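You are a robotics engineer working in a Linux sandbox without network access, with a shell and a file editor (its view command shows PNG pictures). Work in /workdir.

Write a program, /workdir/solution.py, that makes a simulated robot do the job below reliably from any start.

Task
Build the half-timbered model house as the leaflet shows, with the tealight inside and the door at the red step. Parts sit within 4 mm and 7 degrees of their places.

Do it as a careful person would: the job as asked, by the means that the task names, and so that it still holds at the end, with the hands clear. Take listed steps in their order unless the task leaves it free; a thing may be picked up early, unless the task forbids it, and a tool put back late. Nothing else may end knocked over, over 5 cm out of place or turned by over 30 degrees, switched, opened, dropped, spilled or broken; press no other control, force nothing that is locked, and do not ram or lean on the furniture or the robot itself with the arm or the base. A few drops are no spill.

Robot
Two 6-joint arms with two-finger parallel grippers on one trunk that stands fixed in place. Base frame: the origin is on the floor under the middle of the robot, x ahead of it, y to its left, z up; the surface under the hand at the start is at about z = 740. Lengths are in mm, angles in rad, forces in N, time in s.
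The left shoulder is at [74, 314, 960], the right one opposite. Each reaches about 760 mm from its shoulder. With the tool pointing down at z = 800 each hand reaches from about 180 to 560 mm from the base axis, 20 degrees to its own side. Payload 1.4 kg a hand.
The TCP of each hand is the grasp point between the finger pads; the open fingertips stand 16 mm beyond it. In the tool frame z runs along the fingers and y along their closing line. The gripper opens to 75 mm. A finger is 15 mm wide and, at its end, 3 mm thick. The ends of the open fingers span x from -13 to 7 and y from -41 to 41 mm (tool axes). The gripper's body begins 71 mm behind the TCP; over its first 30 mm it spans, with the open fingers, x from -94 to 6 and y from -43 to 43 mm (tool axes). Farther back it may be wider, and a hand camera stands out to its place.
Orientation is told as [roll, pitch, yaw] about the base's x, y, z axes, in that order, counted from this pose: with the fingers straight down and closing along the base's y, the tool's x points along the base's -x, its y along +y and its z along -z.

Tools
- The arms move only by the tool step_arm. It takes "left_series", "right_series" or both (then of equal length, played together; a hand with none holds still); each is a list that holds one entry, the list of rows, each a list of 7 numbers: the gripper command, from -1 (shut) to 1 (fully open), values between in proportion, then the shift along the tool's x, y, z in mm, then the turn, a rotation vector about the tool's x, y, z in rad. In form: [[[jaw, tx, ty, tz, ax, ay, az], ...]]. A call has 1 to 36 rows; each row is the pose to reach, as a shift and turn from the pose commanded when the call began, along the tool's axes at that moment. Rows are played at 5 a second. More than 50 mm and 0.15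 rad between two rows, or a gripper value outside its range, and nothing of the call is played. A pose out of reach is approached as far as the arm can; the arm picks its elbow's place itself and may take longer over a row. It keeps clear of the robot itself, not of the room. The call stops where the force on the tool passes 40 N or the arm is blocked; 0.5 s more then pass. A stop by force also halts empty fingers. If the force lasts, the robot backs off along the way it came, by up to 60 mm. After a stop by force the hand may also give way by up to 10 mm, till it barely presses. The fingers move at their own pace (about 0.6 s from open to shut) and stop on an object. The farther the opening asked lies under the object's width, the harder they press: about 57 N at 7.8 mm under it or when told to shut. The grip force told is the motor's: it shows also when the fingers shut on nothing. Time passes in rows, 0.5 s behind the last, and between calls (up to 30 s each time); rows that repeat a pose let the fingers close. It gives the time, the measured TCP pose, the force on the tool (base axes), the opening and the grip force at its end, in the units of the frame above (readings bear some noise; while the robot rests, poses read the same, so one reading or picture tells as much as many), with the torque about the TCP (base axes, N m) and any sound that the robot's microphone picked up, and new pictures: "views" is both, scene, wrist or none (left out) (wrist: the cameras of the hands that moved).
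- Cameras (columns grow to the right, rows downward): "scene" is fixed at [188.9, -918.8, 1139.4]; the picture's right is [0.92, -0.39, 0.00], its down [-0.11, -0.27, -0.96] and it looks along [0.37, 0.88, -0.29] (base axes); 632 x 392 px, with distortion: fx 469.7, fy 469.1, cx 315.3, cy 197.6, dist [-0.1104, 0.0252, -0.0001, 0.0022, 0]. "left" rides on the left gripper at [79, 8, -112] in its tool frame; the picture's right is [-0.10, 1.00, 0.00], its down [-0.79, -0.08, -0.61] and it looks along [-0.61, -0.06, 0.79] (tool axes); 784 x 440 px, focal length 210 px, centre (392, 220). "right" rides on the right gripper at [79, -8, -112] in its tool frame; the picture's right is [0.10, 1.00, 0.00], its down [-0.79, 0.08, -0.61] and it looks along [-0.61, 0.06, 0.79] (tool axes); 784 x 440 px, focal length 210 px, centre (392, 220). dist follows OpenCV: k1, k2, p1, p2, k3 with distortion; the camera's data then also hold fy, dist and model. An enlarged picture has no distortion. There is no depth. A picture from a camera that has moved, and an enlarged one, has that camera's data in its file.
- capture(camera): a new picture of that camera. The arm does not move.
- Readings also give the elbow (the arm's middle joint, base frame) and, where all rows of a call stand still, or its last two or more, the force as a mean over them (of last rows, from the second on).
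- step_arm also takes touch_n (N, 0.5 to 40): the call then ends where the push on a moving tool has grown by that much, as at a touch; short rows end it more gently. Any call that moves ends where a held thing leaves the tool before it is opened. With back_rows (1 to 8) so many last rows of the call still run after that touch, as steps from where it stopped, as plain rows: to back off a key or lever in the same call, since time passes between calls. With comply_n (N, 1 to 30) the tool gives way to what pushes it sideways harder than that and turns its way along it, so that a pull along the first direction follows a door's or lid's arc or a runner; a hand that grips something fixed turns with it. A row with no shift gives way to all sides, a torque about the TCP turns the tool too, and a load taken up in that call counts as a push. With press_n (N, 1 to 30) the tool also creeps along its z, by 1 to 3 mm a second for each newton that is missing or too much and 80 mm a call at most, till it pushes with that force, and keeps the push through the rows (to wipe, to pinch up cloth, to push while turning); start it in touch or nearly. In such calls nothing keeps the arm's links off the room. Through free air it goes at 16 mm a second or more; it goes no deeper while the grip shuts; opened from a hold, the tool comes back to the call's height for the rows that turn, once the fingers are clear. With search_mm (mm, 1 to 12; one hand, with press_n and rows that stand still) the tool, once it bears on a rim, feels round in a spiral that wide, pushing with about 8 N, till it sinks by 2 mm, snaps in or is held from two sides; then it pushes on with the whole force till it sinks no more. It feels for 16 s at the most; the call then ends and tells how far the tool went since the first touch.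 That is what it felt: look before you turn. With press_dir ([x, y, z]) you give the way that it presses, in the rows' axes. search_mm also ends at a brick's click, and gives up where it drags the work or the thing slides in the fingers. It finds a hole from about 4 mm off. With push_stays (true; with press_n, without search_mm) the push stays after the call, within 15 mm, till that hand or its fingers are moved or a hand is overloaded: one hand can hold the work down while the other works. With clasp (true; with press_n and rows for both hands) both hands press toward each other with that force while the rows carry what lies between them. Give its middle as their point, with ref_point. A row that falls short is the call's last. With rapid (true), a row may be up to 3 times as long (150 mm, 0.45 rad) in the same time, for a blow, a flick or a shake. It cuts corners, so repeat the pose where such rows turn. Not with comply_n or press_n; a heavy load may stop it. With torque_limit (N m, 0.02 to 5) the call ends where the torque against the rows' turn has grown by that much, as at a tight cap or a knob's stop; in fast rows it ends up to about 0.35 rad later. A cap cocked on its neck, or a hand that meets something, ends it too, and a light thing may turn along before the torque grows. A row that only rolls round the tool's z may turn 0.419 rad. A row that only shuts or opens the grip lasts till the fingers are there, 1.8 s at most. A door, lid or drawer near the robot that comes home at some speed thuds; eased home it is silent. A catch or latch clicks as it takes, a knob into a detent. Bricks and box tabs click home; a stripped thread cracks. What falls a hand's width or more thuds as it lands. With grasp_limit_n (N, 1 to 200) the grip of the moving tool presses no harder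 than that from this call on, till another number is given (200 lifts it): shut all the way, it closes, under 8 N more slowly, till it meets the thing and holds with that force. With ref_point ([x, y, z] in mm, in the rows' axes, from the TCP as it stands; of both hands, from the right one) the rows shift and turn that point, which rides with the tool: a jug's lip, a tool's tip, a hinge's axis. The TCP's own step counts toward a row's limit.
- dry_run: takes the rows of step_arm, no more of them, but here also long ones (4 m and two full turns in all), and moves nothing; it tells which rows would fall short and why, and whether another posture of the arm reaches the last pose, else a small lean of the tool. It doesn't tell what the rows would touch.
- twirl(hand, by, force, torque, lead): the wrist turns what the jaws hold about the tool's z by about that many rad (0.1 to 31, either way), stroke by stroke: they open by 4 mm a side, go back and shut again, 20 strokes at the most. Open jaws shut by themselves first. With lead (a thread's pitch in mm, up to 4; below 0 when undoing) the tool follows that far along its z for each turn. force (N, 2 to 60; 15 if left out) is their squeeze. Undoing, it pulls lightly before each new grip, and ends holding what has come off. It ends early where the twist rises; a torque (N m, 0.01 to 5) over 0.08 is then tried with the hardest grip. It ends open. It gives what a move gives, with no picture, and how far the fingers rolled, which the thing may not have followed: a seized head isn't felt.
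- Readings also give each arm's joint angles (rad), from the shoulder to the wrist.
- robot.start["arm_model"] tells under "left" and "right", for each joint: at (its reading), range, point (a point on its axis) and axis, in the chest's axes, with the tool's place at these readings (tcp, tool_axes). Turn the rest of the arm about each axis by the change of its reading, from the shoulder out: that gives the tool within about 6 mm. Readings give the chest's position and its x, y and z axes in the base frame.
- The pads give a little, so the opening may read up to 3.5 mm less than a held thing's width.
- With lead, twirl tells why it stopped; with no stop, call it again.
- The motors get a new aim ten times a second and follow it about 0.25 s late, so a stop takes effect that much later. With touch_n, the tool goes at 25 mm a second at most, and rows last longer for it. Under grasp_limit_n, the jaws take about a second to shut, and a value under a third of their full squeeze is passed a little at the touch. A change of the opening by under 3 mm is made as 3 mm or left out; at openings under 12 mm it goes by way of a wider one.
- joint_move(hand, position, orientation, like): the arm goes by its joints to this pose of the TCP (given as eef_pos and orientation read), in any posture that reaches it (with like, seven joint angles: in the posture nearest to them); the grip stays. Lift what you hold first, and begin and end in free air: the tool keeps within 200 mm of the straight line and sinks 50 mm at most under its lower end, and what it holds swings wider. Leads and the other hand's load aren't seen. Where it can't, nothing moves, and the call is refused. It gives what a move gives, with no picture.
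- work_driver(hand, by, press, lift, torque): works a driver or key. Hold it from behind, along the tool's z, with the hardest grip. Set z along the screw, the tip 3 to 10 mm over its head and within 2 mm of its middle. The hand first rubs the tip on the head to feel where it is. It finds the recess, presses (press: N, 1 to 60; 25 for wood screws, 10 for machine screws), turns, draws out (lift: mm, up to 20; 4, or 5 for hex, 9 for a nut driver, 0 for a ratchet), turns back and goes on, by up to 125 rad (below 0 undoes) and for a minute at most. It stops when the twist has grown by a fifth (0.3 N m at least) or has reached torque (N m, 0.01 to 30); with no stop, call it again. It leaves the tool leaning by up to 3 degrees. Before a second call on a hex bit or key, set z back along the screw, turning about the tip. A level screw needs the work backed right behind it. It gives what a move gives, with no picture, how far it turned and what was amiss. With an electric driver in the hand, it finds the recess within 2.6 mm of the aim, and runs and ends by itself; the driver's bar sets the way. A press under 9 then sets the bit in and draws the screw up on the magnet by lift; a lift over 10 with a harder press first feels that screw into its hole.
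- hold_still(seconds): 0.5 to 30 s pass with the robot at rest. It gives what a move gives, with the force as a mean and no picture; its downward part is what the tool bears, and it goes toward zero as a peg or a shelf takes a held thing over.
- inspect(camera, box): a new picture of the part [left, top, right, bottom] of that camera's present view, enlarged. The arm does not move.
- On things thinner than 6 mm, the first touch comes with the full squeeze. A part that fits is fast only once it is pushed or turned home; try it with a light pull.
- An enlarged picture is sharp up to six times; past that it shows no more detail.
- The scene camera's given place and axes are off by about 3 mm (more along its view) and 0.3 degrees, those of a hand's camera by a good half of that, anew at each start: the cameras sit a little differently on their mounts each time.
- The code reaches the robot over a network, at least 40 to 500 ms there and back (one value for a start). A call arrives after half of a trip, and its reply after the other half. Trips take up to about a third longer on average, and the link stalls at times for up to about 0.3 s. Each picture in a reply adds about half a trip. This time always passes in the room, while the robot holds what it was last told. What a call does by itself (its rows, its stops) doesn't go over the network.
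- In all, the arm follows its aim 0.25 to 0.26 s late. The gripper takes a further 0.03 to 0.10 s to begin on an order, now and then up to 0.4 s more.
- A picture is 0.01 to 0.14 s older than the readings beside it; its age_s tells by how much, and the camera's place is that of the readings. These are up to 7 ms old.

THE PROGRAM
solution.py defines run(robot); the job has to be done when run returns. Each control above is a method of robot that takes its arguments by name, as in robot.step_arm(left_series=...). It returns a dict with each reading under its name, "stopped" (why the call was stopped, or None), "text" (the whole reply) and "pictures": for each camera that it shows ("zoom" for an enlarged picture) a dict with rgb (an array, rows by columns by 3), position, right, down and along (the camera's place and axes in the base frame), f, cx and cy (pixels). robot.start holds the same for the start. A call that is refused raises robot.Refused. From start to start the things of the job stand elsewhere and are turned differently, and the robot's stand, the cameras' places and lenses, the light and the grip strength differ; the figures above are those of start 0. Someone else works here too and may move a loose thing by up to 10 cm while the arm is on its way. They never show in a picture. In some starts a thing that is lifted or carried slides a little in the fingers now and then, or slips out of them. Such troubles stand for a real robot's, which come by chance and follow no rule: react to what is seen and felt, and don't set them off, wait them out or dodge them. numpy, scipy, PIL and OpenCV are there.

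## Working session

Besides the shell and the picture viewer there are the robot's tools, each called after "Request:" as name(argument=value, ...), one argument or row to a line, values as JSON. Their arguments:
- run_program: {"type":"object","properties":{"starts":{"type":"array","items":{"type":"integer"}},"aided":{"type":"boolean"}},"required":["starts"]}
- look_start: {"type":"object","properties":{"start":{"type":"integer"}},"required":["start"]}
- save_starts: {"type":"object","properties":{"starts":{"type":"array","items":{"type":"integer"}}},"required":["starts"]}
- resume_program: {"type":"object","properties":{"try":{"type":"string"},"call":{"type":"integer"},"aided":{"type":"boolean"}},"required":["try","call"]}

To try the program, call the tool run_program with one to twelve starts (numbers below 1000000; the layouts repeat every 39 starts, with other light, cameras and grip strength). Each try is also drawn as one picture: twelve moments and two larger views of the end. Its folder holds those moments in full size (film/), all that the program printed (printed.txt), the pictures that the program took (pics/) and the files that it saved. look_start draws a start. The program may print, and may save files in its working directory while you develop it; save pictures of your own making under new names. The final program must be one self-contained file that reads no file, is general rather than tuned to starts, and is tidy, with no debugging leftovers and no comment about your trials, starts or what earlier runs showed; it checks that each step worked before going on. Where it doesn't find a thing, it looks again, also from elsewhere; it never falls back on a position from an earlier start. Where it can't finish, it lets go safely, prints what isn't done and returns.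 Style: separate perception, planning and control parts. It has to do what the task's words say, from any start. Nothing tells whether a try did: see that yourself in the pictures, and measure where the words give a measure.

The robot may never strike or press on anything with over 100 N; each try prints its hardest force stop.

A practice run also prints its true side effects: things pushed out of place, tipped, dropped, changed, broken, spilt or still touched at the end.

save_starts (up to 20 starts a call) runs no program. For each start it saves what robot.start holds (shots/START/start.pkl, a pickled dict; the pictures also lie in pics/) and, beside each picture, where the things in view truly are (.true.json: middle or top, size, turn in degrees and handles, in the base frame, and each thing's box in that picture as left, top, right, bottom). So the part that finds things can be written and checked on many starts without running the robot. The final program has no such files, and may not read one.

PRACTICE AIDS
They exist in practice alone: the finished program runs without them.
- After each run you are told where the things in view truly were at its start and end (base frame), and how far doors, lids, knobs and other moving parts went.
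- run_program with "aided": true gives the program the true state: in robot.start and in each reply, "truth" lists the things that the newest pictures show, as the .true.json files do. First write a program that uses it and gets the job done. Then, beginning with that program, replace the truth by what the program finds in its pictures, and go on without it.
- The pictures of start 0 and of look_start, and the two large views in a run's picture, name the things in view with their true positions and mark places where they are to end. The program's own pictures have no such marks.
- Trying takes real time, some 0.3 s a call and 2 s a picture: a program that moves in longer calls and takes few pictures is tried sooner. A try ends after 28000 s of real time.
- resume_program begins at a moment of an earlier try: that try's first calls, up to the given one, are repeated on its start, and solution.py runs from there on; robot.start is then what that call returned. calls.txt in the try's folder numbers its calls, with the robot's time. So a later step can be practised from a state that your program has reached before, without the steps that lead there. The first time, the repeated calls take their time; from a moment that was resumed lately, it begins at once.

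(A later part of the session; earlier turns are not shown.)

```bash
cd /workdir && cat dev/lastpics.py && python3 dev/lastpics.py 032 && head -c 600 /tmp/t027.txt && cat dev/truecheck.py
```

```text
"""dev/lastpics.py RUN [starts]: the last two pictures of each try -> v/m.png"""
import cv2,glob,sys,numpy as np
run=sys.argv[1]; ims=[]
for d in [f'/workdir/runs/{run}_start{s}' for s in sys.argv[2:]] or sorted(glob.glob(f'/workdir/runs/{run}_start*')):
    fs=sorted(glob.glob(d+'/pics/*_zoom.png'),key=lambda f:int(f.split('/')[-1].split('_')[0]))[-2:]
    for f in fs:
        im=cv2.imread(f); h,w=im.shape[:2]; s=min(480/w,300/h); im=cv2.resize(im,None,fx=s,fy=s,interpolation=cv2.INTER_AREA)
        im=(255*(im/255.)**0.7).astype(np.uint8); c=np.zeros((300,480,3),np.uint8); c[:im.shape[0],:im.shape[1]]=im[:300,:480]
        cv2.putText(c,d.split('start')[1],(5,290),0,.8,(0,255,255),2); ims.append(c)
while len(ims)%4: ims.append(0*ims[0])
cv2.imwrite('/workdir/v/m.png',np.vstack([np.hstack(ims[k:k+4]) for k in range(0,len(ims),4)]))
195:P 345 68 754 170;cp 263 37 810 -11;cp 411 10 810 80;cp 427 99 810 170;cp 279 126 810 -100;wp 353 113 804 -10;wp 337 24 804 169;do 391 106 803 170;wi 316 119 803 169;pl 374 17 803 169;pl 301 30 803 170;br 271 81 803 -100;fr 345 68 849 -10;ga 420 55 894 170;ga 271 81 894 -10;ri 346 68 936 -10
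196:P 355 87 754 -6;cp 276 51 810 -6;cp 425 33 810 83;cp 435 123 810 174;cp 285 140 810 -96;wp 350 42 804 -7;wp 360 131 804 173;do 314 46 803 173;wi 388 38 803 -7;pl 323 135 803 174;pl 398 127 803 -6;br 430 78 803 83;br 281 95 803 -96;fr 355 86 849 -6;ga 431 78 894 173;ga 281 95 894 174
197:P 395 82 754"""dev/truecheck.py FILE: lines 'start: kind x y z yaw; ...' (plinth first) -> worst offset from the leaflet's places"""
import sys,numpy as np
P={'te':[(0,0,780,None)],'cp':[(-75,-45,810,0),(75,-45,810,90),(75,45,810,180),(-75,45,810,-90)],'wp':[(0,-45,804,0),(0,45,804,0)],
'do':[(-37.5,-45,803,0)],'wi':[(37.5,-45,803,0)],'pl':[(-37.5,45,803,0),(37.5,45,803,0)],'br':[(-75,0,803,90),(75,0,803,90)],'fr':[(0,0,849,0)],
'ga':[(-75,0,894,0),(75,0,894,0)],'ri':[(0,0,936,0)]}
for line in open(sys.argv[1]):
    n,rest=line.split(':'); it=[s.split() for s in rest.split(';')]; x0,y0,_,a0=map(float,it[0][1:]); c,s=np.cos(np.radians(a0)),np.sin(np.radians(a0)); wd=wa=0;ks=''
    for k,*v in it[1:]:
        x,y,z,a=map(float,v); p=np.array([c*(x-x0)+s*(y-y0),-s*(x-x0)+c*(y-y0),z]); g=min(P[k],key=lambda g:np.linalg.norm(p-g[:3])); d=np.linalg.norm(p-g[:3])
        m=360 if k=='cp' else 180; da=0 if g[3] is None else abs((a-a0-g[3]+m/2)%m-m/2)
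        if d>wd: wd,ks=d,k
        wa=max(wa,da)
    print(n,len(it)-1,'listed; worst %.1f mm (%s), %.0f deg'%(wd,ks,wa))
```

View /workdir/v/m.png

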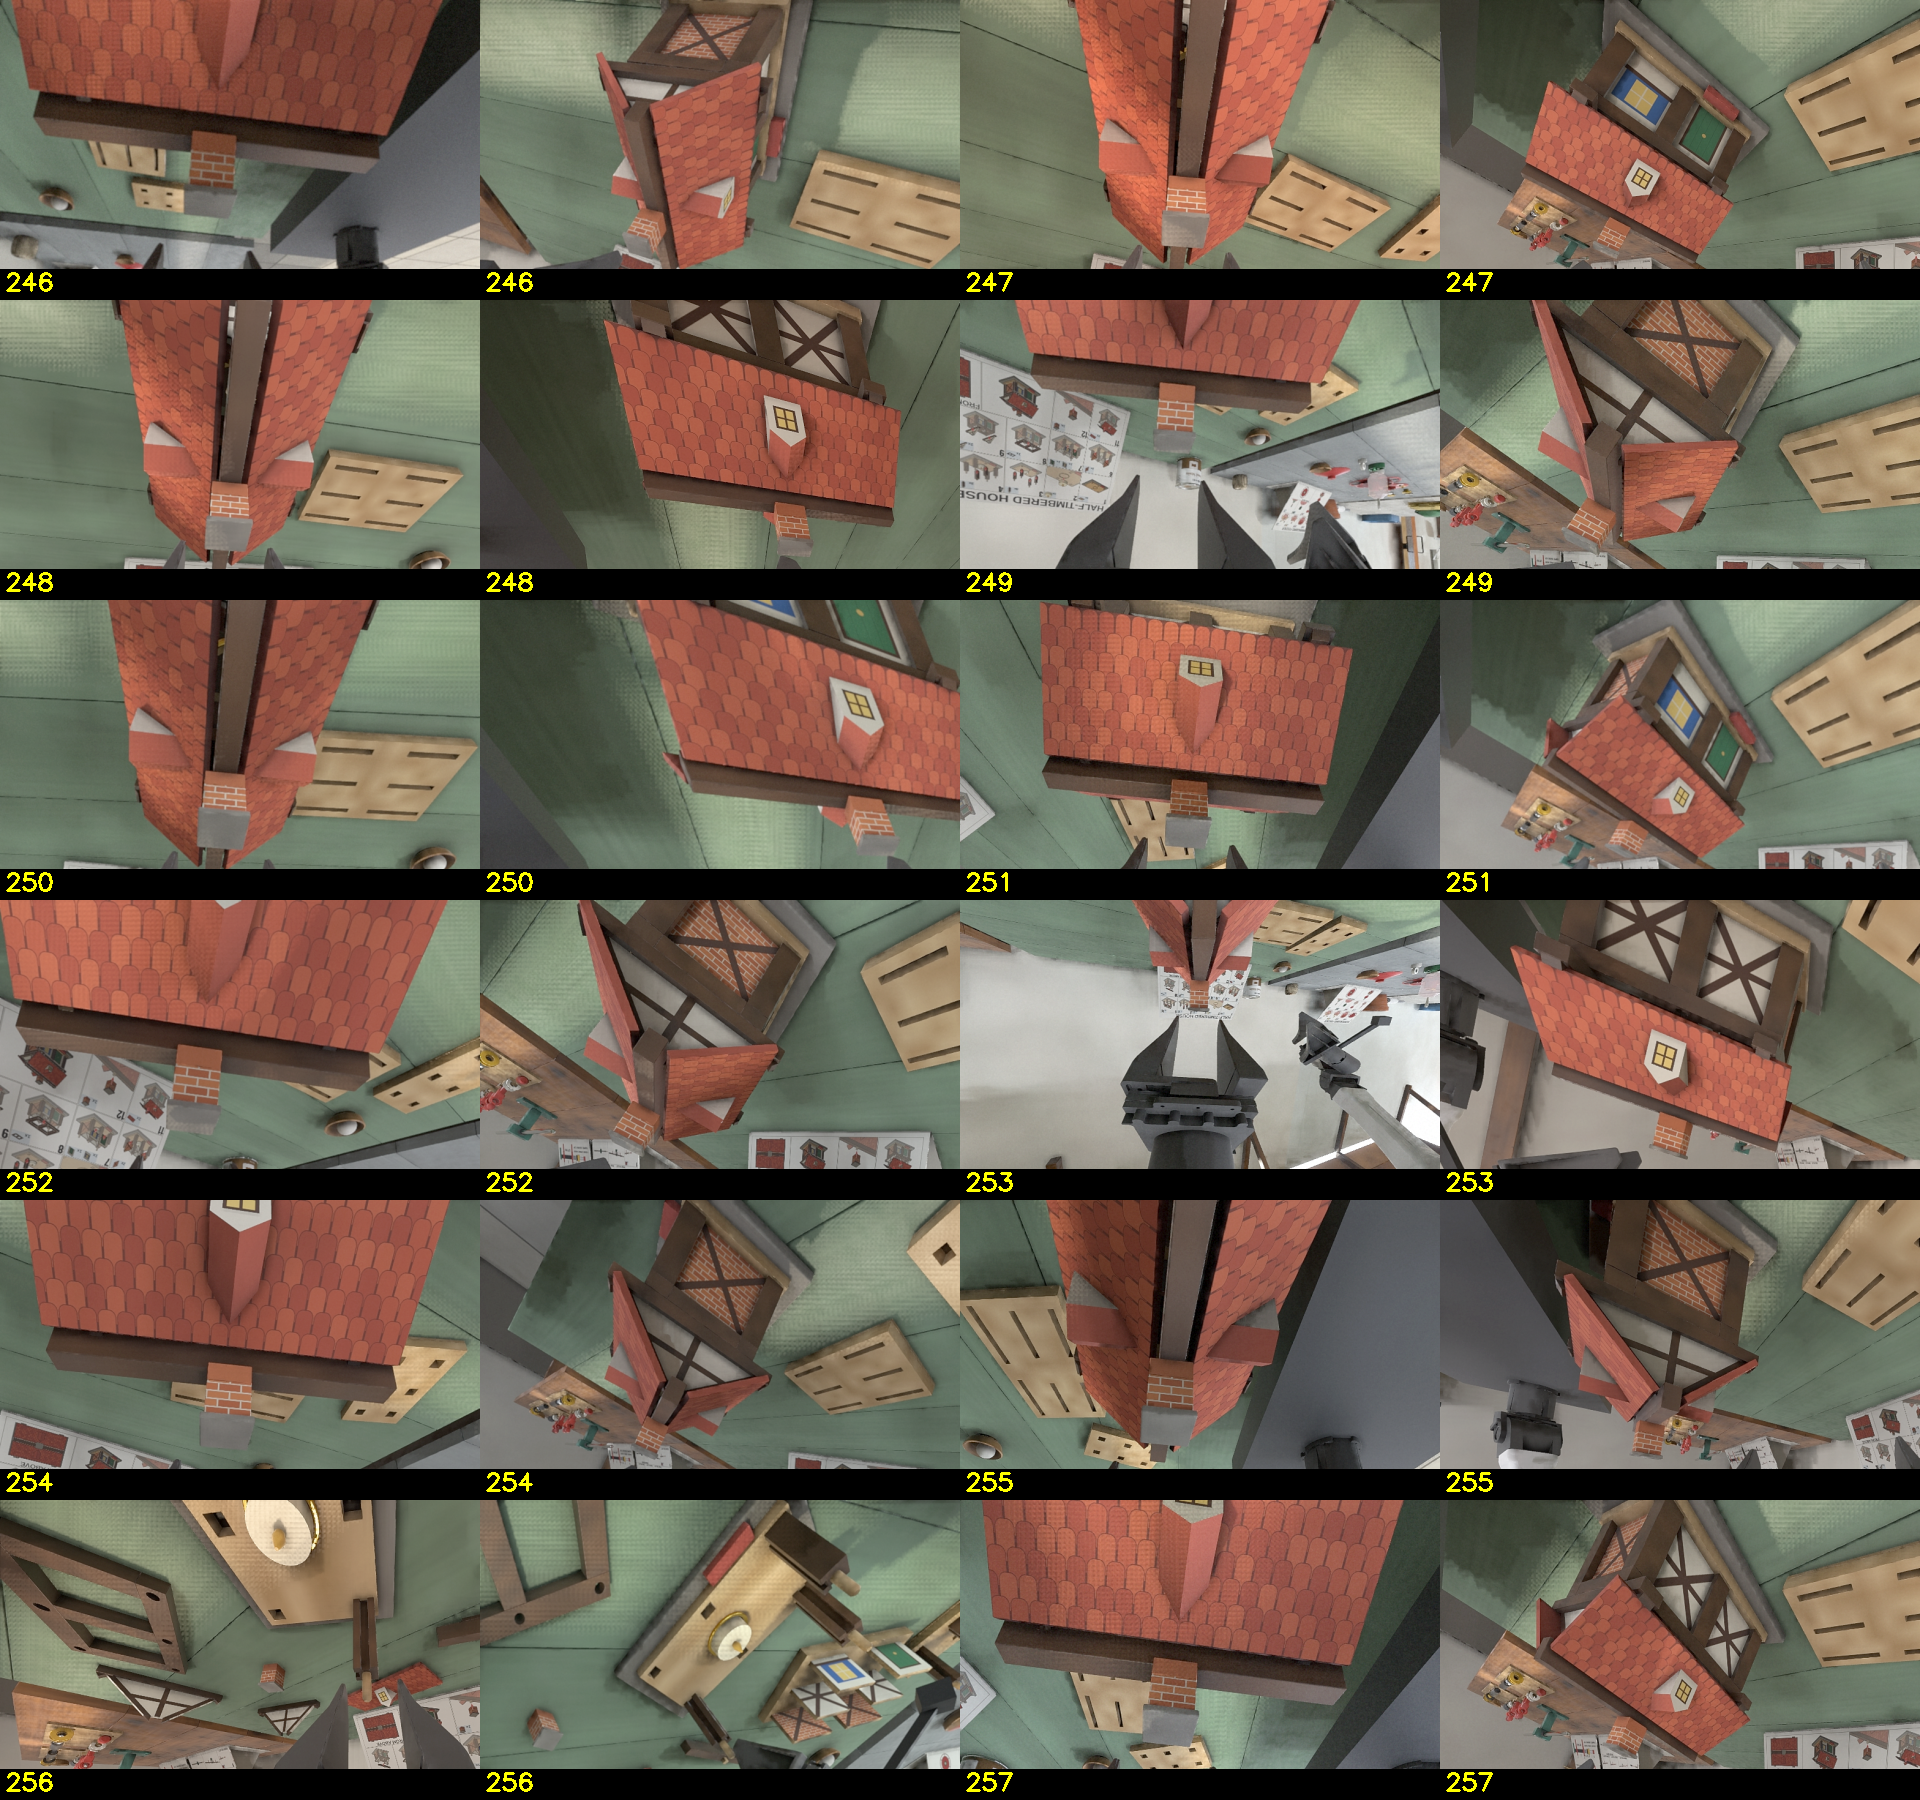

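```bash
cd /workdir && cat > /tmp/t032.txt <<'E'
246:P 332 38 754 -179;te 332 39 780 137;cp 256 82 810 -89;cp 407 -5 810 91;cp 257 -8 810 2;cp 406 85 810 -179;wp 331 83 804 -179;wp 332 -7 804 -180;do 368 83 803 -179;wi 293 83 803 1;pl 295 -7 803 -178;pl 369 -6 803 1;br 256 38 803 91;br 406 40 803 -89;fr 331 38 849 1;ga 257 37 894 -179
247:P 358 -7 754 -165;te 357 -8 780 0;cp 297 -70 810 15;cp 442 -32 810 105;cp 274 17 810 -75;cp 419 55 810 -165;wp 346 36 804 -165;wp 369 -51 804 -165;do 382 45 803 -165;wi 309 26 803 14;pl 406 -42 803 -166;pl 333 -61 803 15;br 286 -27 803 105;br 430 11 803 -75;fr 357 -8 849 -165;ga 431 11 894 15
248:P 368 -36 754 2;te 368 -36 780 0;cp 292 7 810 -88;cp 445 -79 810 92;cp 294 -83 810 1;cp 442 11 810 -178;wp 366 9 804 2;wp 369 -81 804 -179;do 332 -83 803 2;wi 408 -81 803 2;pl 329 7 803 1;pl 404 9 803 2;br 294 -38 803 -89;br 443 -34 803 -88;fr 368 -37 849 2;ga 444 -34 894 -178
249:P 342 92 754 -62;cp 338 5 810 28;cp 417 47 810 118;cp 347 180 810 -152;cp 267 138 810 -62;wp 382 113 804 -62;wp 303 71 804 118;do 285 104 803 -62;wi 320 38 803 -62;br 307 158 803 27;br 378 26 803 28;fr 342 92 849 118;ga 306 159 894 -62;ga 378 26 894 -62;ri 342 92 936 118
250:P 362 -65 754 175;cp 291 -14 810 -95;cp 433 -116 810 85;cp 284 -104 810 -5;cp 441 -26 810 176;wp 365 -20 804 -5;wp 358 -110 804 175;do 403 -24 803 -5;wi 328 -17 803 -5;pl 321 -107 803 -4;pl 395 -112 803 -5;br 287 -60 803 -95;br 436 -71 803 -95;fr 362 -66 849 175;ga 287 -60 894 -4;ga 437 -72 894 -5
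251:P 371 13 754 166;cp 433 -49 810 75;cp 455 39 810 166;cp 287 -13 810 -14;cp 309 75 810 -104;wp 360 -31 804 -15;wp 381 57 804 166;do 418 47 803 -14;wi 345 66 803 -14;pl 324 -22 803 -14;pl 397 -40 803 -13;br 298 31 803 -104;fr 371 12 849 166;ga 298 30 894 -13;ga 445 -4 894 167;ri 372 12 936 167
252:P 394 102 754 -61;te 395 102 780 0;cp 391 15 810 29;cp 470 58 810 118;cp 319 147 810 -61;cp 398 190 810 -149;wp 434 124 804 -61;wp 355 81 804 119;do 337 114 803 118;wi 374 48 803 -61;pl 453 91 803 118;pl 417 156 803 -62;br 359 168 803 -152;br 431 37 803 29;fr 394 102 849 119;ga 431 38 894 119
253:P 320 -42 754 14;cp 381 20 810 -166;cp 404 -67 810 103;cp 236 -17 810 -75;cp 258 -105 810 13;wp 309 1 804 -166;wp 331 -86 804 -167;do 295 -96 803 14;wi 368 -77 803 15;pl 273 -8 803 14;pl 345 10 803 15;br 248 -61 803 -76;br 393 -24 803 -76;fr 320 -42 849 15;ga 248 -61 894 14;ga 393 -24 894 -166
254:P 362 58 754 -72;te 362 59 780 0;cp 381 143 810 -161;cp 295 115 810 -71;cp 428 1 810 108;cp 343 -28 810 18;wp 319 43 804 108;wp 405 72 804 -72;do 307 79 803 -72;wi 331 8 803 -71;pl 393 107 803 -72;pl 417 36 803 -72;br 338 129 803 18;br 386 -14 803 19;fr 361 58 849 -72;ga 385 -13 894 -71
255:P 260 88 754 -99;cp 227 169 810 -98;cp 316 155 810 171;cp 204 20 810 -9;cp 293 7 810 81;wp 305 81 804 -99;wp 215 94 804 -99;wi 210 57 803 -99;pl 299 45 803 -98;br 271 162 803 -8;br 249 14 803 -8;fr 260 87 849 82;ga 271 162 894 -99;ga 249 14 894 82;ri 261 88 936 82
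257:P 364 46 754 -10;cp 282 15 810 -9;cp 430 -11 810 80;cp 298 104 810 -100;cp 446 77 810 170;wp 356 2 804 170;wp 372 90 804 170;do 320 9 803 170;wi 393 -5 803 -10;pl 335 97 803 169;pl 409 84 803 -10;br 438 33 803 80;br 290 60 803 -100;fr 364 46 849 -10;ga 439 32 894 170;ga 291 59 894 169
E
python3 dev/truecheck.py /tmp/t032.txt; python3 dev/pics.py 032_start256 -l 0 99 | tr '\n' ';' | cut -c1-3500
```

```text
246 15 listed; worst 1.7 mm (br), 1 deg
247 15 listed; worst 1.5 mm (ga), 1 deg
248 15 listed; worst 1.6 mm (wi), 1 deg
249 14 listed; worst 1.1 mm (ga), 1 deg
250 15 listed; worst 1.6 mm (br), 1 deg
251 15 listed; worst 1.7 mm (ga), 1 deg
252 15 listed; worst 1.9 mm (pl), 2 deg
253 15 listed; worst 1.4 mm (do), 1 deg
254 15 listed; worst 1.1 mm (wp), 1 deg
255 14 listed; worst 1.2 mm (wp), 1 deg
257 15 listed; worst 1.5 mm (ga), 1 deg
56 56;0 003_zoom.png c3 2.9 [ 255.  307. 1132.] z1.6;1 007_zoom.png c6 5.8 [ 257. -307. 1131.] z1.6;2 009_zoom.png c8 7.9 [ 309.  308. 1176.] z1.6;3 011_zoom.png c10 10.1 [ 311. -309. 1174.] z1.6;4 018_zoom.png c15 34.1 [483.   6. 919.] z2.3;5 021_zoom.png c18 37.3 [479.  -2. 898.] z2.1;6 036_zoom.png c30 54.8 [449. -27. 926.] z2.2;7 043_zoom.png c35 69.8 [154. -99. 922.] z2.2;8 046_zoom.png c38 73.0 [ 152. -100.  898.] z2.1;9 061_zoom.png c50 90.6 [ 184. -120.  925.] z2.2;10 065_zoom.png c53 101.6 [580. 129. 820.] z3.4;11 068_zoom.png c56 104.7 [578. 130. 790.] z3.6;12 076_zoom.png c62 117.9 [279. -33. 821.] z1.2;13 077_zoom.png c63 118.4 [ 232. -452. 1061.] z3.1;14 080_zoom.png c65 121.2 [276. -35. 808.] z2.7;15 081_zoom.png c66 121.8 [ 232. -452. 1061.] z3.1;16 083_zoom.png c68 125.5 [277. -34. 799.] z2.9;17 084_zoom.png c69 126.2 [ 232. -452. 1061.] z3.1;18 087_zoom.png c71 129.9 [277. -33. 797.] z3.0;19 088_zoom.png c72 130.5 [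 232. -452. 1061.] z3.1;20 095_zoom.png c78 139.8 [277. -33. 830.] z1.2;21 096_zoom.png c79 139.9 [ 232. -452. 1061.] z3.1;22 099_zoom.png c81 146.2 [263. 292. 976.] z2.1;23 101_zoom.png c83 148.8 [267. 303. 928.] z1.6;24 108_zoom.png c89 160.8 [246.  -3. 965.] z2.2;25 109_zoom.png c90 161.6 [ 232. -452. 1061.] z3.1;26 112_zoom.png c92 164.8 [247.  -3. 945.] z4.2;27 113_zoom.png c93 165.5 [ 232. -452. 1061.] z3.1;28 115_zoom.png c95 169.5 [247.  -6. 939.] z4.1;29 116_zoom.png c96 170.1 [ 232. -452. 1061.] z3.1;30 126_zoom.png c104 184.1 [236.   1. 993.] z2.8;31 127_zoom.png c105 184.2 [ 232. -452. 1061.] z3.1;32 129_zoom.png c107 190.0 [319. 402. 979.] z1.9;33 131_zoom.png c109 192.7 [326. 401. 927.] z1.5;34 140_zoom.png c116 207.5 [205. -85. 966.] z2.0;35 141_zoom.png c117 208.2 [ 291. -514. 1036.] z3.3;36 144_zoom.png c120 212.6 [202. -82. 946.] z4.2;37 145_zoom.png c121 213.3 [ 291. -514. 1036.] z5.2;38 150_zoom.png c125 219.4 [204. -83. 940.] z4.1;39 151_zoom.png c126 220.1 [ 291. -514. 1036.] z5.2;40 161_zoom.png c135 235.3 [195. -73. 995.] z2.6;41 162_zoom.png c136 235.4 [ 291. -514. 1036.] z3.9;42 166_zoom.png c139 245.2 [308. 254. 929.] z1.9;43 168_zoom.png c141 247.4 [306. 256. 897.] z1.6;44 175_zoom.png c147 259.2 [357. -61. 938.] z1.5;45 176_zoom.png c148 259.9 [ 218. -450. 1058.] z2.3;46 179_zoom.png c151 264.2 [356. -61. 914.] z3.7;47 180_zoom.png c152 264.9 [ 218. -450. 1058.] z3.1;48 183_zoom.png c155 269.8 [358. -63. 910.] z3.7;49 184_zoom.png c156 270.3 [ 218. -450. 1058.] z3.1;50 188_zoom.png c159 275.2 [358. -62. 909.] z3.7;51 189_zoom.png c160 275.8 [ 218. -450. 1058.] z3.1;52 192_zoom.png c163 280.6 [358. -62. 910.] z3.7;53 193_zoom.png c164 281.3 [ 218. -450. 1058.] z3.1;54 203_zoom.png c173 296.4 [341. -48. 937.] z1.5;55 204_zoom.png c174 296.5 [ 218.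 -450. 1058.] z2.5;
```

```bash
cd /workdir
cat src/58_move.py; sed -n 215,444p src/55_plan.py
```

```text
# ======================================================================
# Planning: passing a fallen part from hand to hand, and the choice of the next move
# ======================================================================

HANDING_ZONE = np.array([[260.0, -90.0, 1000.0], [460.0, 90.0, 1130.0]])
HANDING_LEG = 110.0  # about how far each hand has to draw back to be clear of the other


class Handing:
    """One hand picks a fallen part up and holds it out; the other takes it over by a proper hold."""

    def __init__(self, planner, thing, picking, place, grip, width, cost):
        self.thing, self.picking, self.held_out = thing, picking, place @ picking.grip
        self.hand, self.grip, self.station, self.width = planner.world.other(picking.hand), grip, grip, width
        part, tool = Body(thing.kind.hull, place), place @ grip
        self.approach = empty_leg(planner.room_beside(self.hand, thing, self.held_out, picking.width), part, tool, [(width + 26, 0.0)])
        self.retreat = empty_leg(planner.room_beside(picking.hand, thing, tool, width), part, self.held_out, [(picking.width + 20, 0.0)])
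        self.cost = cost + picking.cost + self.approach.cost + self.retreat.cost


def handings_after(planner, thing, picking):
    """Some ways to go on from picking a part up."""
    def costs_for(hand, tools):
        return posture_costs(hand, tools) + posture_costs(hand, tools @ pose((0, 0, -HANDING_LEG)))

    grips, count = grips_for(thing.kind), 30000
    places = pose(planner.rng.uniform(*HANDING_ZONE, (count, 3)), Rotation.random(count, planner.rng).as_matrix())
    giving = costs_for(picking.hand, places @ picking.grip)
    best, numbers = np.argsort(giving)[:3000], np.flatnonzero(grips.usual)
    costs = costs_for(planner.world.other(picking.hand), places[best, None] @ grips.tools[numbers])
    costs += giving[best, None] + grips.costs[numbers]
    for i, k in zip(*np.unravel_index(np.array(planner.shortlist(costs.ravel(), 18), int), costs.shape)):
        yield Handing(planner, thing, picking, places[best[i]], grips.tools[numbers[k]], grips.widths[numbers[k]], costs[i, k])


def plan_handing(planner, thing):
    """A way to get a proper hold on a part that has fallen over; None if there is none."""
    if not thing.kind.fallen_holds or thing.pose[2, 2] > 0.9:
        return None
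    pickings = [each.check(number) for each in planner.takings(thing) for number in np.flatnonzero(np.isfinite(each.narrowed()))]
    best = None
    for picking in sorted(pickings, key=lambda each: each.cost)[:8]:
        for handing in handings_after(planner, thing, picking):
            if handing.cost < (best.cost if best else np.inf):
                best = handing
        if best and best.cost < picking.cost + 3:
            break
    return best


def plan_move(planner, things, goals):
    """The next move toward having one of some like parts at one of the goals; None if there is none."""
    for allowance in (0.0, TIGHT_ALLOWANCE):
        planner.allowance = allowance
        if transfer := planner.next_transfer(things, goals):
            return transfer.taking.cost > AWKWARD and plan_fetch(planner, transfer.thing) or transfer
        plans = plan_handing, functools.partial(plan_fetch, stuck=True), plan_raking, plan_unblocking
        moves = (plan(planner, thing) for plan in plans for thing in things)
        if move := next(filter(None, moves), None):
            return move
    return None
                            grips.widths[number], self.rough[k, number])
                     for k in np.argsort(self.rough[:, number])[:2] if np.isfinite(self.rough[k, number])]
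            self.checked[number] = min(tries, key=lambda each: each.cost)
            self.costs[number] = self.checked[number].cost
        return self.checked[number]

    def least_cost(self, most=6):
        for _ in range(most):
            if np.isinf(self.costs.min()) or self.costs.argmin() in self.checked:
                break
            self.check(self.costs.argmin())
        return min((each.cost for each in self.checked.values()), default=np.inf)

    def narrowed(self):
        """Drops all grips but some of different bearings that pass the check, and gives the costs."""
        costs, bearings = np.full_like(self.costs, np.inf), set()
        for number in np.argsort(self.costs)[:np.isfinite(self.costs).sum()]:
            if len(bearings) == 20 or len(self.checked) > (70 if self.place[2, 2] > 0.99 else 400):
                break
            if self.grips.bearings[number] not in bearings and np.isfinite(self.check(number).cost):
                costs[number] = self.costs[number]
                bearings.add(self.grips.bearings[number])
        self.costs = costs
        return costs


class Settings:
    """All ways for one hand to set a part down at a goal, checked only when asked for."""

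    def __init__(self, room, kind, goal, wanted=slice(None)):
        self.room, self.kind, self.goals, self.grips = room, kind, goal.variants(kind), grips_for(kind)
        tools = np.array([each.pose for each in self.goals])[:, None] @ self.grips.tools[wanted]
        self.costs = np.full((len(self.goals), len(self.grips.tools)), np.inf)
        self.costs[:, wanted] = station_costs(room, tools, goal.way_out, goal.depth)
        self.costs[:, self.grips.makeshift & goal.final] = np.inf
        self.checked = {}

    def check(self, turn, number):
        if (turn, number) not in self.checked:
            self.checked[turn, number] = Setting(self.room, self.kind, self.goals[turn], self.grips.tools[number],
                                                 self.grips.widths[number], self.costs[turn, number])
            self.costs[turn, number] = self.checked[turn, number].cost
        return self.checked[turn, number]

    def narrowed(self):
        """Drops all grips but some of different bearings that pass the check, and gives the least cost of each."""
        totals, costs, bearings = self.costs + self.grips.costs, np.full_like(self.costs, np.inf), set()
        for turn, number in zip(*np.unravel_index(np.argsort(totals, None)[:np.isfinite(totals).sum()], totals.shape)):
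            if len(bearings) == 20 or len(self.checked) > 70:
                break
            if self.grips.bearings[number] not in bearings and np.isfinite(self.check(turn, number).cost):
                costs[turn, number] = self.costs[turn, number]
                bearings.add(self.grips.bearings[number])
        self.costs = costs
        return costs.min(0)


class Transfer:
    def __init__(self, taking=None, setting=None):
        self.taking, self.setting, self.thing = taking, setting, None
        self.cost = np.inf if taking is None else taking.cost + setting.cost


def rough_cost(pairs):
    return min((takings.costs + settings.costs).min() for takings, settings in pairs)


def best_transfer(pairs, most=60, limit=np.inf):
    """The cheapest transfer among pairs of takings and settings of the same hand."""
    best = Transfer()
    for _ in range(most):
        totals = [takings.costs + settings.costs for takings, settings in pairs]
        pick = int(np.argmin([total.min() for total in totals]))
        if totals[pick].min() >= min(best.cost - 0.5, limit):
            break
        (takings, settings), (turn, number) = pairs[pick], np.unravel_index(totals[pick].argmin(), totals[pick].shape)
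        if np.isfinite(takings.check(number).cost):
            best = min(best, Transfer(takings.check(number), settings.check(turn, number)), key=lambda each: each.cost)
    return best


class Planner:
    def __init__(self, world):
        self.world, self.ground, self.rng = world, None, np.random.default_rng(0)
        self.waiting = {}  # for each hand, the joint angles at which it waits while the other works
        self.allowance = 0.0

    def standing(self, without=()):
        """The robot's stand and the things, but for some; those in a hand or lost don't count."""
        return [Body(STAND_BERTH, np.eye(4))] + [Body(thing.kind.hull, thing.pose) for thing in self.world.things
                                                 if thing not in without and thing.support not in self.world.hands and thing.known]

    def loose_parts(self):
        return [thing for thing in self.world.things if thing.support is None and thing.known and thing.kind.holds]

    def free_table(self, bodies, overhang):
        """How far each cell of the map lies from these bodies, from foreign things and from the table's edge."""
        return np.minimum(distance_within(Room(None, self.ground.heights, bodies).heights <= TABLE_Z),
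                          self.ground.inland + overhang)

    def room(self, hand, without=(), other_joints=()):
        """The room for one hand, without some things; the other arm waits, or stands in each of the given postures."""
        other = self.world.other(hand)
        bodies = self.standing(without) + [Body(PILLAR, pose(arm_base(other.side)))]
        movers = [(HAND_BERTH, np.eye(4))] + [(thing.kind.hull, thing.place) for thing in self.world.riders(other)]
        for joints in other_joints or [self.waiting[other]]:
            points, _, tool = chain(joints, other.side)
            bodies += [Body(shape, tool @ inner) for shape, inner in movers]
            bodies += [Body(LINK_BERTH, pose(centre)) for centre in link_balls(points)]
        return Room(hand, self.ground.heights, bodies, allowance=self.allowance)

    def room_beside(self, hand, thing, tool, width):
        """The room for a hand that works on a part in the other hand, whose tool stands at this pose."""
        room = self.room(hand, [thing], [joints_for(tool, -hand.side)])
        other = [Body(shape, tool @ inner) for shape, inner in hand_bodies(width, FINGER_BERTHS)]
        return Room(hand, room.floor, self.standing([thing]) + other, room.heights)

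    def takings(self, thing):
        return [Takings(self.room(hand, [thing]), thing.kind, thing.pose, guided_depth(thing)) for hand in self.world.hands]

    @staticmethod
    def pairs(all_takings, goal):
        return [(takings, Settings(takings.room, takings.kind, goal, np.isfinite(takings.costs))) for takings in all_takings]

    def next_transfer(self, things, goals):
        """Which of the like things to move next, toward which of the goals, and how; None if there is no way."""
        kind, takings = things[0].kind, [self.takings(thing) for thing in things]
        pairs = [[self.pairs(each, goal) for goal in goals] for each in takings]
        to_take = [min(OUT_OF_REACH, *(each.costs.min() for each in both)) for both in takings]
        to_set = [min(OUT_OF_REACH, *((Settings(each.room, kind, goal).costs + each.grips.costs).min() for each in takings[0]))
                  for goal in goals]
        rough = np.minimum([[rough_cost(each) for each in row] for row in pairs], np.add.outer(to_take, to_set) + 2 * REGRASP_COST)
        matched = sorted(zip(*linear_sum_assignment(rough ** 2)), key=lambda match: rough[match])
        best = Transfer()
        for i, j in matched:
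            transfer = best_transfer(pairs[i][j], limit=best.cost)
            if transfer.cost < best.cost:
                best, transfer.thing = transfer, things[i]
            if best.cost < 2 * REGRASP_COST:
                return best
        others = sorted(set(np.ndindex(rough.shape)) - set(matched), key=lambda match: rough[match])
        for i, j in matched + others[:4] * (best.thing is None):
            transfer = best_transfer(pairs[i][j])
            cost, transfer = min((transfer.cost, transfer), self.regrasp(things[i], takings[i], goals[j], best.cost), key=lambda each: each[0])
            if cost < best.cost:
                transfer.thing = things[i]
                return transfer
        return best if best.thing else None

    def rests_for(self, thing, bodies):
        """Goals at which a part can be left for a new grip: in a rack, upright on the table, or lying as it has fallen."""
        kind, loose = thing.kind, thing.support is None
        racks = [(rack, place) for rack in self.world.things for racked, place in RACKED.get(rack.kind, ())
                 if np.allclose(racked.hull.high[:2], kind.hull.high[:2]) and kind.depth == racked.depth]
        turns = np.arange(0, 4, 1 if kind.stand else 2) * np.pi / 2
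        rests = [Goal(rack, place @ pose(rotation=rot_z(turn)), RACK_DEPTH) for rack, place in racks for turn in turns
                 if all(gap(rider.place, place)[0] > 15 for rider in self.world.riders(rack) if rider is not thing)]
        if not racks or loose and not kind.stand:
            rests += self.table_rests(kind, bodies)
        if loose and thing.pose[2, 2] < 0.9 and kind.falls:
            sides = [fall @ turn[:3, :3] for fall in kind.falls for turn in kind.turns]
            rests += self.table_rests(kind, bodies, max(sides, key=lambda side: side[2] @ thing.pose[2, :3]))
        return rests

    def table_rests(self, kind, bodies, turn=np.eye(3)):
        """Free spots on the table, with as many in a narrow nook as in a like patch of open room."""
        free, count = self.free_table(bodies, 3), 80000
        places = pose(self.rng.uniform((200, -620, 0), (720, 620, 0), (count, 3)), rot_z(self.rng.uniform(-np.pi, np.pi, count)))
        places = places @ kind.lying(turn, TABLE_Z)
        places = places[look_up(free, apply(places, kind.hull.solids[0].corners)).min(1) > 15]
        _, patches, crowds = np.unique(np.round(spot_of(places) / 50), return_inverse=True, return_counts=True)
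        places = places[np.argsort(self.rng.random(len(places)) * crowds[patches])[:3000]]
        return [Goal(None, place, 0.0) for place in places[look_up(free, apply(places, kind.hull.cover)).min(1) > 15]]

    def shortlist(self, costs, count):
        """The numbers of some low costs: the lowest first, and then more and more widely picked ones."""
        luck = self.rng.gumbel(size=len(costs))
        picks = np.concatenate([np.argsort(costs - weight * luck)[:count // 3] for weight in (0, 0.3, 1)])
        return [number for number in dict.fromkeys(picks) if np.isfinite(costs[number])]

    def regrasp(self, thing, takings, goal, limit=np.inf):
        """The cost of reaching a goal by way of one rest, or else of a few, and the transfer to the first."""
        kind, rests = thing.kind, self.rests_for(thing, self.standing([thing]))
        grips, rooms = grips_for(kind), [each.room for each in takings]
        finals = [Settings(room, kind, goal) for room in rooms]
        there = least_at_rests(rooms, kind, rests, [each.narrowed() for each in takings])
        onward = least_at_rests(rooms, kind, rests, [each.narrowed() + grips.costs for each in finals]) + REGRASP_COST
        best = limit, Transfer()
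        for k in self.shortlist(there + onward, 18):
            if there[k] + onward[k] < best[0] - 1.5:
                first = best_transfer(self.pairs(takings, rests[k]), 12)
                second = [(Takings(each.room, kind, rests[k].pose, rests[k].depth, False), each) for each in finals]
                if first.cost < best[0]:
                    onward[k] = REGRASP_COST + best_transfer(second, 20).cost
                    best = min(best, (first.cost + onward[k], first), key=lambda each: each[0])
        if np.isinf(best[0]) and np.isfinite(there).any() and np.isfinite(onward).any():
            links = [np.hstack([costs_at_rests(room, kind, rests, grips.usual, angle) + grips.costs[grips.usual] / 2 for room in rooms])
                     + cost for angle, cost in slack_turns(kind)]
            leaving, coming = np.min(links, 0), links[0]
            onward = (leaving + (coming + onward[:, None]).min(0)).min(1) + REGRASP_COST
            for _ in range(2):
                onward = np.minimum(onward, (leaving + (coming + onward[:, None]).min(0)).min(1) + REGRASP_COST)
            for k in self.shortlist(there + onward, 45):
                first = best_transfer(self.pairs(takings, rests[k]), 12)
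                if np.isfinite(first.cost):
                    return first.cost + onward[k], first
        return best

    def clearing(self, thing, kept_free):
        """A transfer that takes a part off some room that is needed, to where it is easy to take again."""
        kind, takings = thing.kind, self.takings(thing)
        grips, rests = grips_for(kind), self.rests_for(thing, self.standing([thing]) + kept_free)
        later = [each.room.including(kept_free[-1]) for each in takings]
        there = least_at_rests([each.room for each in takings], kind, rests, [each.narrowed() for each in takings])
        again = least_at_rests(later, kind, rests, [np.where(grips.plain, grips.costs, np.inf)] * 2)
        best = Transfer()
        for k in self.shortlist(there + np.minimum(again, 8), 12):
            transfer = best_transfer(self.pairs(takings, rests[k]), 12)
            if transfer.cost < best.cost:
                transfer.cost += min(Takings(room, kind, transfer.setting.goal.pose, 0.0, False).least_cost() for room in later)
                best = min(best, transfer, key=lambda each: each.cost)
        best.thing = thing
        return best if np.isfinite(best.cost) else None

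    def setting_for(self, hand, thing, goals):
        """The best way to set down a held thing as it now sits in the fingers."""
        room, grip = self.room(hand), inverse(thing.place)
        costs = np.array([station_costs(room, (goal.pose @ grip)[None], goal.way_out, goal.depth)[0] for goal in goals])
        tries = [Setting(room, thing.kind, goals[k], grip, hand.opening, costs[k], HELD_FINGER_GAP) for k in self.shortlist(costs, 24)]
        return min((each for each in tries if np.isfinite(each.cost)), key=lambda each: each.cost, default=None)
```

```bash
cd /workdir && sed -n 1,215p src/55_plan.py
```

```text
# ======================================================================
# Planning: which hand takes a part how, and the ways to and from it
# ======================================================================

LEANS = np.r_[-70:-40:5, -40:40:10, 40:71:5] * DEG
SIDE_LEANS = np.r_[-90, -80, 80, 90] * DEG  # for parts that can come to lie on a side
SLACK_TURNS = np.array([-45, -30, -15, 15, 30, 45]) * DEG  # the closing fingers turn a loose part
SLACK_TILTS = np.array([-9, -6, -3, 3, 6, 9]) * DEG  # a racked part gives way in its slot
REGRASP_COST, SNAG_COST = 2.5, 2.0
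OUT_OF_REACH = 12.0  # what a place costs at which a hand can't work
ENTRY_GAP = 3.0
FINGER_GAP, HELD_FINGER_GAP = 0.4, -1.5  # a measured grip may seem to reach into the part
HAND_CORNERS = np.vstack([PALM.corners, CAMERA_MOUNT.corners])


class Goal:
    """A pose for a part on a support (None: the table), which guides it over the given depth."""

    def __init__(self, support, place, depth, final=False):
        self.support, self.place, self.depth, self.final = support, place, depth, final

    @property
    def pose(self):
        return self.place if self.support is None else self.support.pose @ self.place

    @property
    def way_out(self):
        return self.pose[:3, 2] if self.depth else UP

    def variants(self, kind):
        return [Goal(self.support, self.place @ turn, self.depth, self.final) for turn in kind.turns]


class Grips:
    """Ways to hold a kind of part: the tool's poses in the part's frame, with widths and costs."""

    def __init__(self, kind):
        leans = np.r_[LEANS, SIDE_LEANS if kind.falls and not kind.fallen_holds else []]
        rows = [(point, angle - np.pi / 2 + flip, lean, width, cost, fallen)
                for fallen, holds in enumerate((kind.holds, kind.fallen_holds)) for point, angle, width, cost in holds
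                for flip in (0, np.pi) for lean in (leans if width > 10 else LEANS)]
        pads, rolls, leans, self.widths, self.costs, fallen = (np.array(column, float) for column in zip(*rows))
        turns = rot_z(rolls) @ rot_y(leans) @ FINGERS_DOWN
        self.tools = pose(pads - PAD * turns[:, :, 2], turns)
        if kind.fallen_holds:
            self.tools[fallen > 0] = pose(rotation=np.round(kind.falls[0]).T) @ self.tools[fallen > 0]
        self.pads = apply(self.tools, (0, 0, PAD))
        self.bearings = np.unique(np.round(np.c_[rolls, leans, fallen], 3), axis=0, return_inverse=True)[1].ravel()
        self.makeshift = self.costs >= MAKESHIFT
        self.usual = (np.round(leans / DEG) % 10 == 0) & (self.costs < 0.39)
        self.plain = self.usual & (np.round(leans / DEG) % 20 == 0) & (np.round(rolls / DEG) % 45 == 0)
        self.costs += 0.7 * np.minimum(np.abs(leans) / (45 * DEG), 1.6) ** 2


grips_for = functools.cache(Grips)


def guided_depth(thing):
    """How far a thing has to be drawn out of where it is."""
    if thing.support is None:
        return 0.0
    return thing.kind.depth if thing.support.kind is PLINTH else RACK_DEPTH


def slack_turns(kind):
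    """The angles by which the closing fingers may have to turn a loose part, with their costs."""
    return [(0.0, 0.0)] + [(angle, 1.5 + 4.2 * (abs(angle) / kind.slack) ** 1.4) for angle in SLACK_TURNS if abs(angle) < kind.slack + DEG]


def posture_costs(hand, tools, margin=0.0):
    """The cost of reaching each tool pose; infinite where the arm can't."""
    q = joints_for(tools, hand.side)
    costs = np.full(q.shape[:-1], np.inf)
    near = joint_room(q) > -0.12
    q = q[near]
    room = joint_room(q - hand.error_at(q)) - margin
    costs[near] = np.where(room > 0, 1.5 * np.maximum(1 - room / 0.4, 0) ** 2 + 0.4 * (q[:, 4] - np.pi / 2) ** 2, np.inf)
    return costs


def free_height(depth):
    """About how far a part that is guided over this depth has to rise to be carried off."""
    return depth + (45 if depth > 50 else 18)


def is_like(tools, tool):
    """Which of the tool's poses lie within a finger's length and a few degrees of a given one."""
    cosines = ((tools[..., :3, :3] * tool[:3, :3]).sum((-1, -2)) - 1) / 2
    return (np.linalg.norm(tools[..., :3, 3] - tool[:3, 3], axis=-1) < 30) & (cosines > np.cos(12 * DEG))


def station_costs(room, tools, ways, depth):
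    """Rough costs of working at these tool poses, with a part that is guided along the ways."""
    costs = posture_costs(room.hand, shifted(tools, ways * free_height(depth)))
    near = np.isfinite(costs)
    corners = apply(tools[near], HAND_CORNERS)
    clear = (corners[..., 2] - look_up(room.heights, corners)).min(-1) > 0
    clear &= room.link_headroom(chain(joints_for(tools[near], room.hand.side), room.hand.side)[0]) > -8
    costs[near] = np.where(clear, (costs[near] + posture_costs(room.hand, tools[near])) / 2, np.inf)
    costs[near] += sum(SNAG_COST * is_like(tools[near], snag) for snag in room.hand.snags)
    return costs


def costs_at_rests(room, kind, rests, wanted, slack=0.0):
    """Rough costs of working at each rest with each of the wanted grips."""
    places = np.reshape([rest.pose for rest in rests], (-1, 1, 4, 4))
    places = pose(places[..., :3, 3], rot_z(slack) @ places[..., :3, :3])
    return station_costs(room, places @ grips_for(kind).tools[wanted], UP, 0)


def least_at_rests(rooms, kind, rests, grip_costs):
    """The least rough cost at each rest, given what each grip costs with each hand."""
    return np.hstack([costs_at_rests(room, kind, rests, np.isfinite(costs)) + costs[np.isfinite(costs)]
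                      for room, costs in zip(rooms, grip_costs)]).min(1, initial=np.inf)


class Leg:
    """Corners of a way from a station into free air, as shifts of the tool, and the hand's opening on it."""

    def __init__(self, cost=np.inf, corners=(), opening=FULL_OPENING):
        self.cost, self.corners, self.opening = cost, corners, opening


def empty_leg(room, part, tool, openings, stick=(), least=FINGER_GAP):
    """The best way for the hand, bare or with a stick, to a part that stands in the room, or away from it."""
    across = tool[:3, 1]
    upward = UP if stick else unit(UP - across * across[2])
    directions = [-tool[:3, 2]] + ([upward] if upward @ tool[:3, 2] > -0.97 else [])
    best, crowded = Leg(), room.including(part)
    for (opening, cost), direction in itertools.product(openings, directions):
        bodies = hand_bodies(opening)
        ends, rest = bodies[:2] + list(stick), bodies[2:]
        way = cost < best.cost and crowded.way_to_free_air(tool, np.zeros(3), direction, cover_of(ends + rest), 30)
        if not way:
            continue
        tools = shifted(tool, way[0][1::2])
        cost += np.linalg.norm(way[0][-1]) / 400
        cost += room.tightness(min(room.floor_clearance(rest, tools), clearance(rest, tools, crowded.bodies)), 3.5)
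        if cost < best.cost and min(room.floor_clearance(ends, tools) + room.allowance, clearance(ends, tools, [part], least)) > least:
            cost += room.tightness(clearance(ends, tools, room.bodies), 2.0)
            if cost < best.cost:
                best = Leg(cost, [way[0][-1]], opening)
    return best


def laden_leg(room, kind, grip, width, tool, depth):
    """The best way for a hand with a part in it between free air and the part's seat."""
    held = [(kind.hull, inverse(grip))]
    movers = hand_bodies(width)
    out = (tool @ inverse(grip))[:3, 2] if depth else UP
    home = unit((arm_base(room.hand.side) - tool[:3, 3]) * [1, 1, 0])
    guided = out * (depth + ENTRY_GAP)
    for cost, direction in ((0.0, out), (0.2, unit(UP + 0.5 * home)), (0.4, unit(UP + 1.5 * home))):
        way = room.way_to_free_air(tool, guided, direction, cover_of(movers + held), 10)
        if not way:
            continue
        offsets, entry = way
        tools = shifted(tool, offsets)
        if cost and clearance(held, tools[entry + 1::2], room.bodies) < 1.2:
            continue
        cost += room.tightness(min(room.floor_clearance(movers[2:], tools[:1]), clearance(movers[2:], tools[::2], room.bodies)), 3.5)
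        cost += room.tightness(clearance(movers[:2], tools[::2], room.bodies), 2.0)
        if np.isfinite(cost):
            return Leg(cost, [guided, offsets[-1]], width)
    return Leg()


class Taking:
    """A hand takes a part: the grip that it ends with, and the tool's pose on the part as it lies."""

    def __init__(self, room, kind, place, depth, grip, station, width, cost):
        self.hand, self.grip, self.station, self.width = room.hand, grip, station, width
        tool = place @ station
        slack = gap(grip, station)[1]
        gaps = (FULL_OPENING,) if slack > 12 * DEG else (24, 14)
        self.approach = empty_leg(room, Body(kind.hull, place), tool,
                                  [(min(width + extra, FULL_OPENING), 0.6 * k) for k, extra in enumerate(gaps)])
        self.lift = laden_leg(room, kind, grip, width, tool, depth) if np.isfinite(self.approach.cost) else Leg()
        self.cost = cost + self.approach.cost + self.lift.cost


class Setting:
    """A hand sets a part down at a goal."""

    def __init__(self, room, kind, goal, grip, width, cost=0.0, least=FINGER_GAP):
        self.hand, self.goal, self.grip = room.hand, goal, grip
        tool = goal.pose @ grip
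        self.entry = laden_leg(room, kind, grip, width, tool, goal.depth)
        openings = [(min(width + extra, FULL_OPENING), 0.4 * k) for k, extra in enumerate((18, 11))]
        self.retreat = empty_leg(room, Body(kind.hull, goal.pose), tool, openings, (), least) if np.isfinite(self.entry.cost) else Leg()
        self.cost = cost + self.entry.cost + self.retreat.cost


class Takings:
    """All ways for one hand to take a part that lies at a given pose, checked only when asked for."""

    def __init__(self, room, kind, place, depth, slack=True):
        self.room, self.kind, self.place, self.depth = room, kind, place, depth
        self.grips = grips = grips_for(kind)
        tweaks = [(rot_exp(place[2, :3] * angle), cost) for angle, cost in slack_turns(kind) if slack and depth == 0 or not angle]
        if slack and depth == RACK_DEPTH:
            along = np.cross(grips.tools[:, :3, 1], UP)
            tweaks += [(Rotation.from_rotvec(along * angle).as_matrix(), 0.3 + (angle / (4.5 * DEG)) ** 2) for angle in SLACK_TILTS]
        self.stations = np.array([turned_about(grips.tools, grips.pads, turn) for turn, _ in tweaks])
        self.rough = station_costs(room, place @ self.stations, place[:3, 2] if depth else UP, depth)
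        self.rough += grips.costs + np.array([cost for _, cost in tweaks])[:, None]
        self.costs = self.rough.min(0)
        self.checked = {}

    def check(self, number):
        """The best real taking with this grip; its cost replaces the rough one."""
        if number not in self.checked:
            grips = self.grips
            tries = [Taking(self.room, self.kind, self.place, self.depth, grips.tools[number], self.stations[k, number],
                            grips.widths[number], self.rough[k, number])
```

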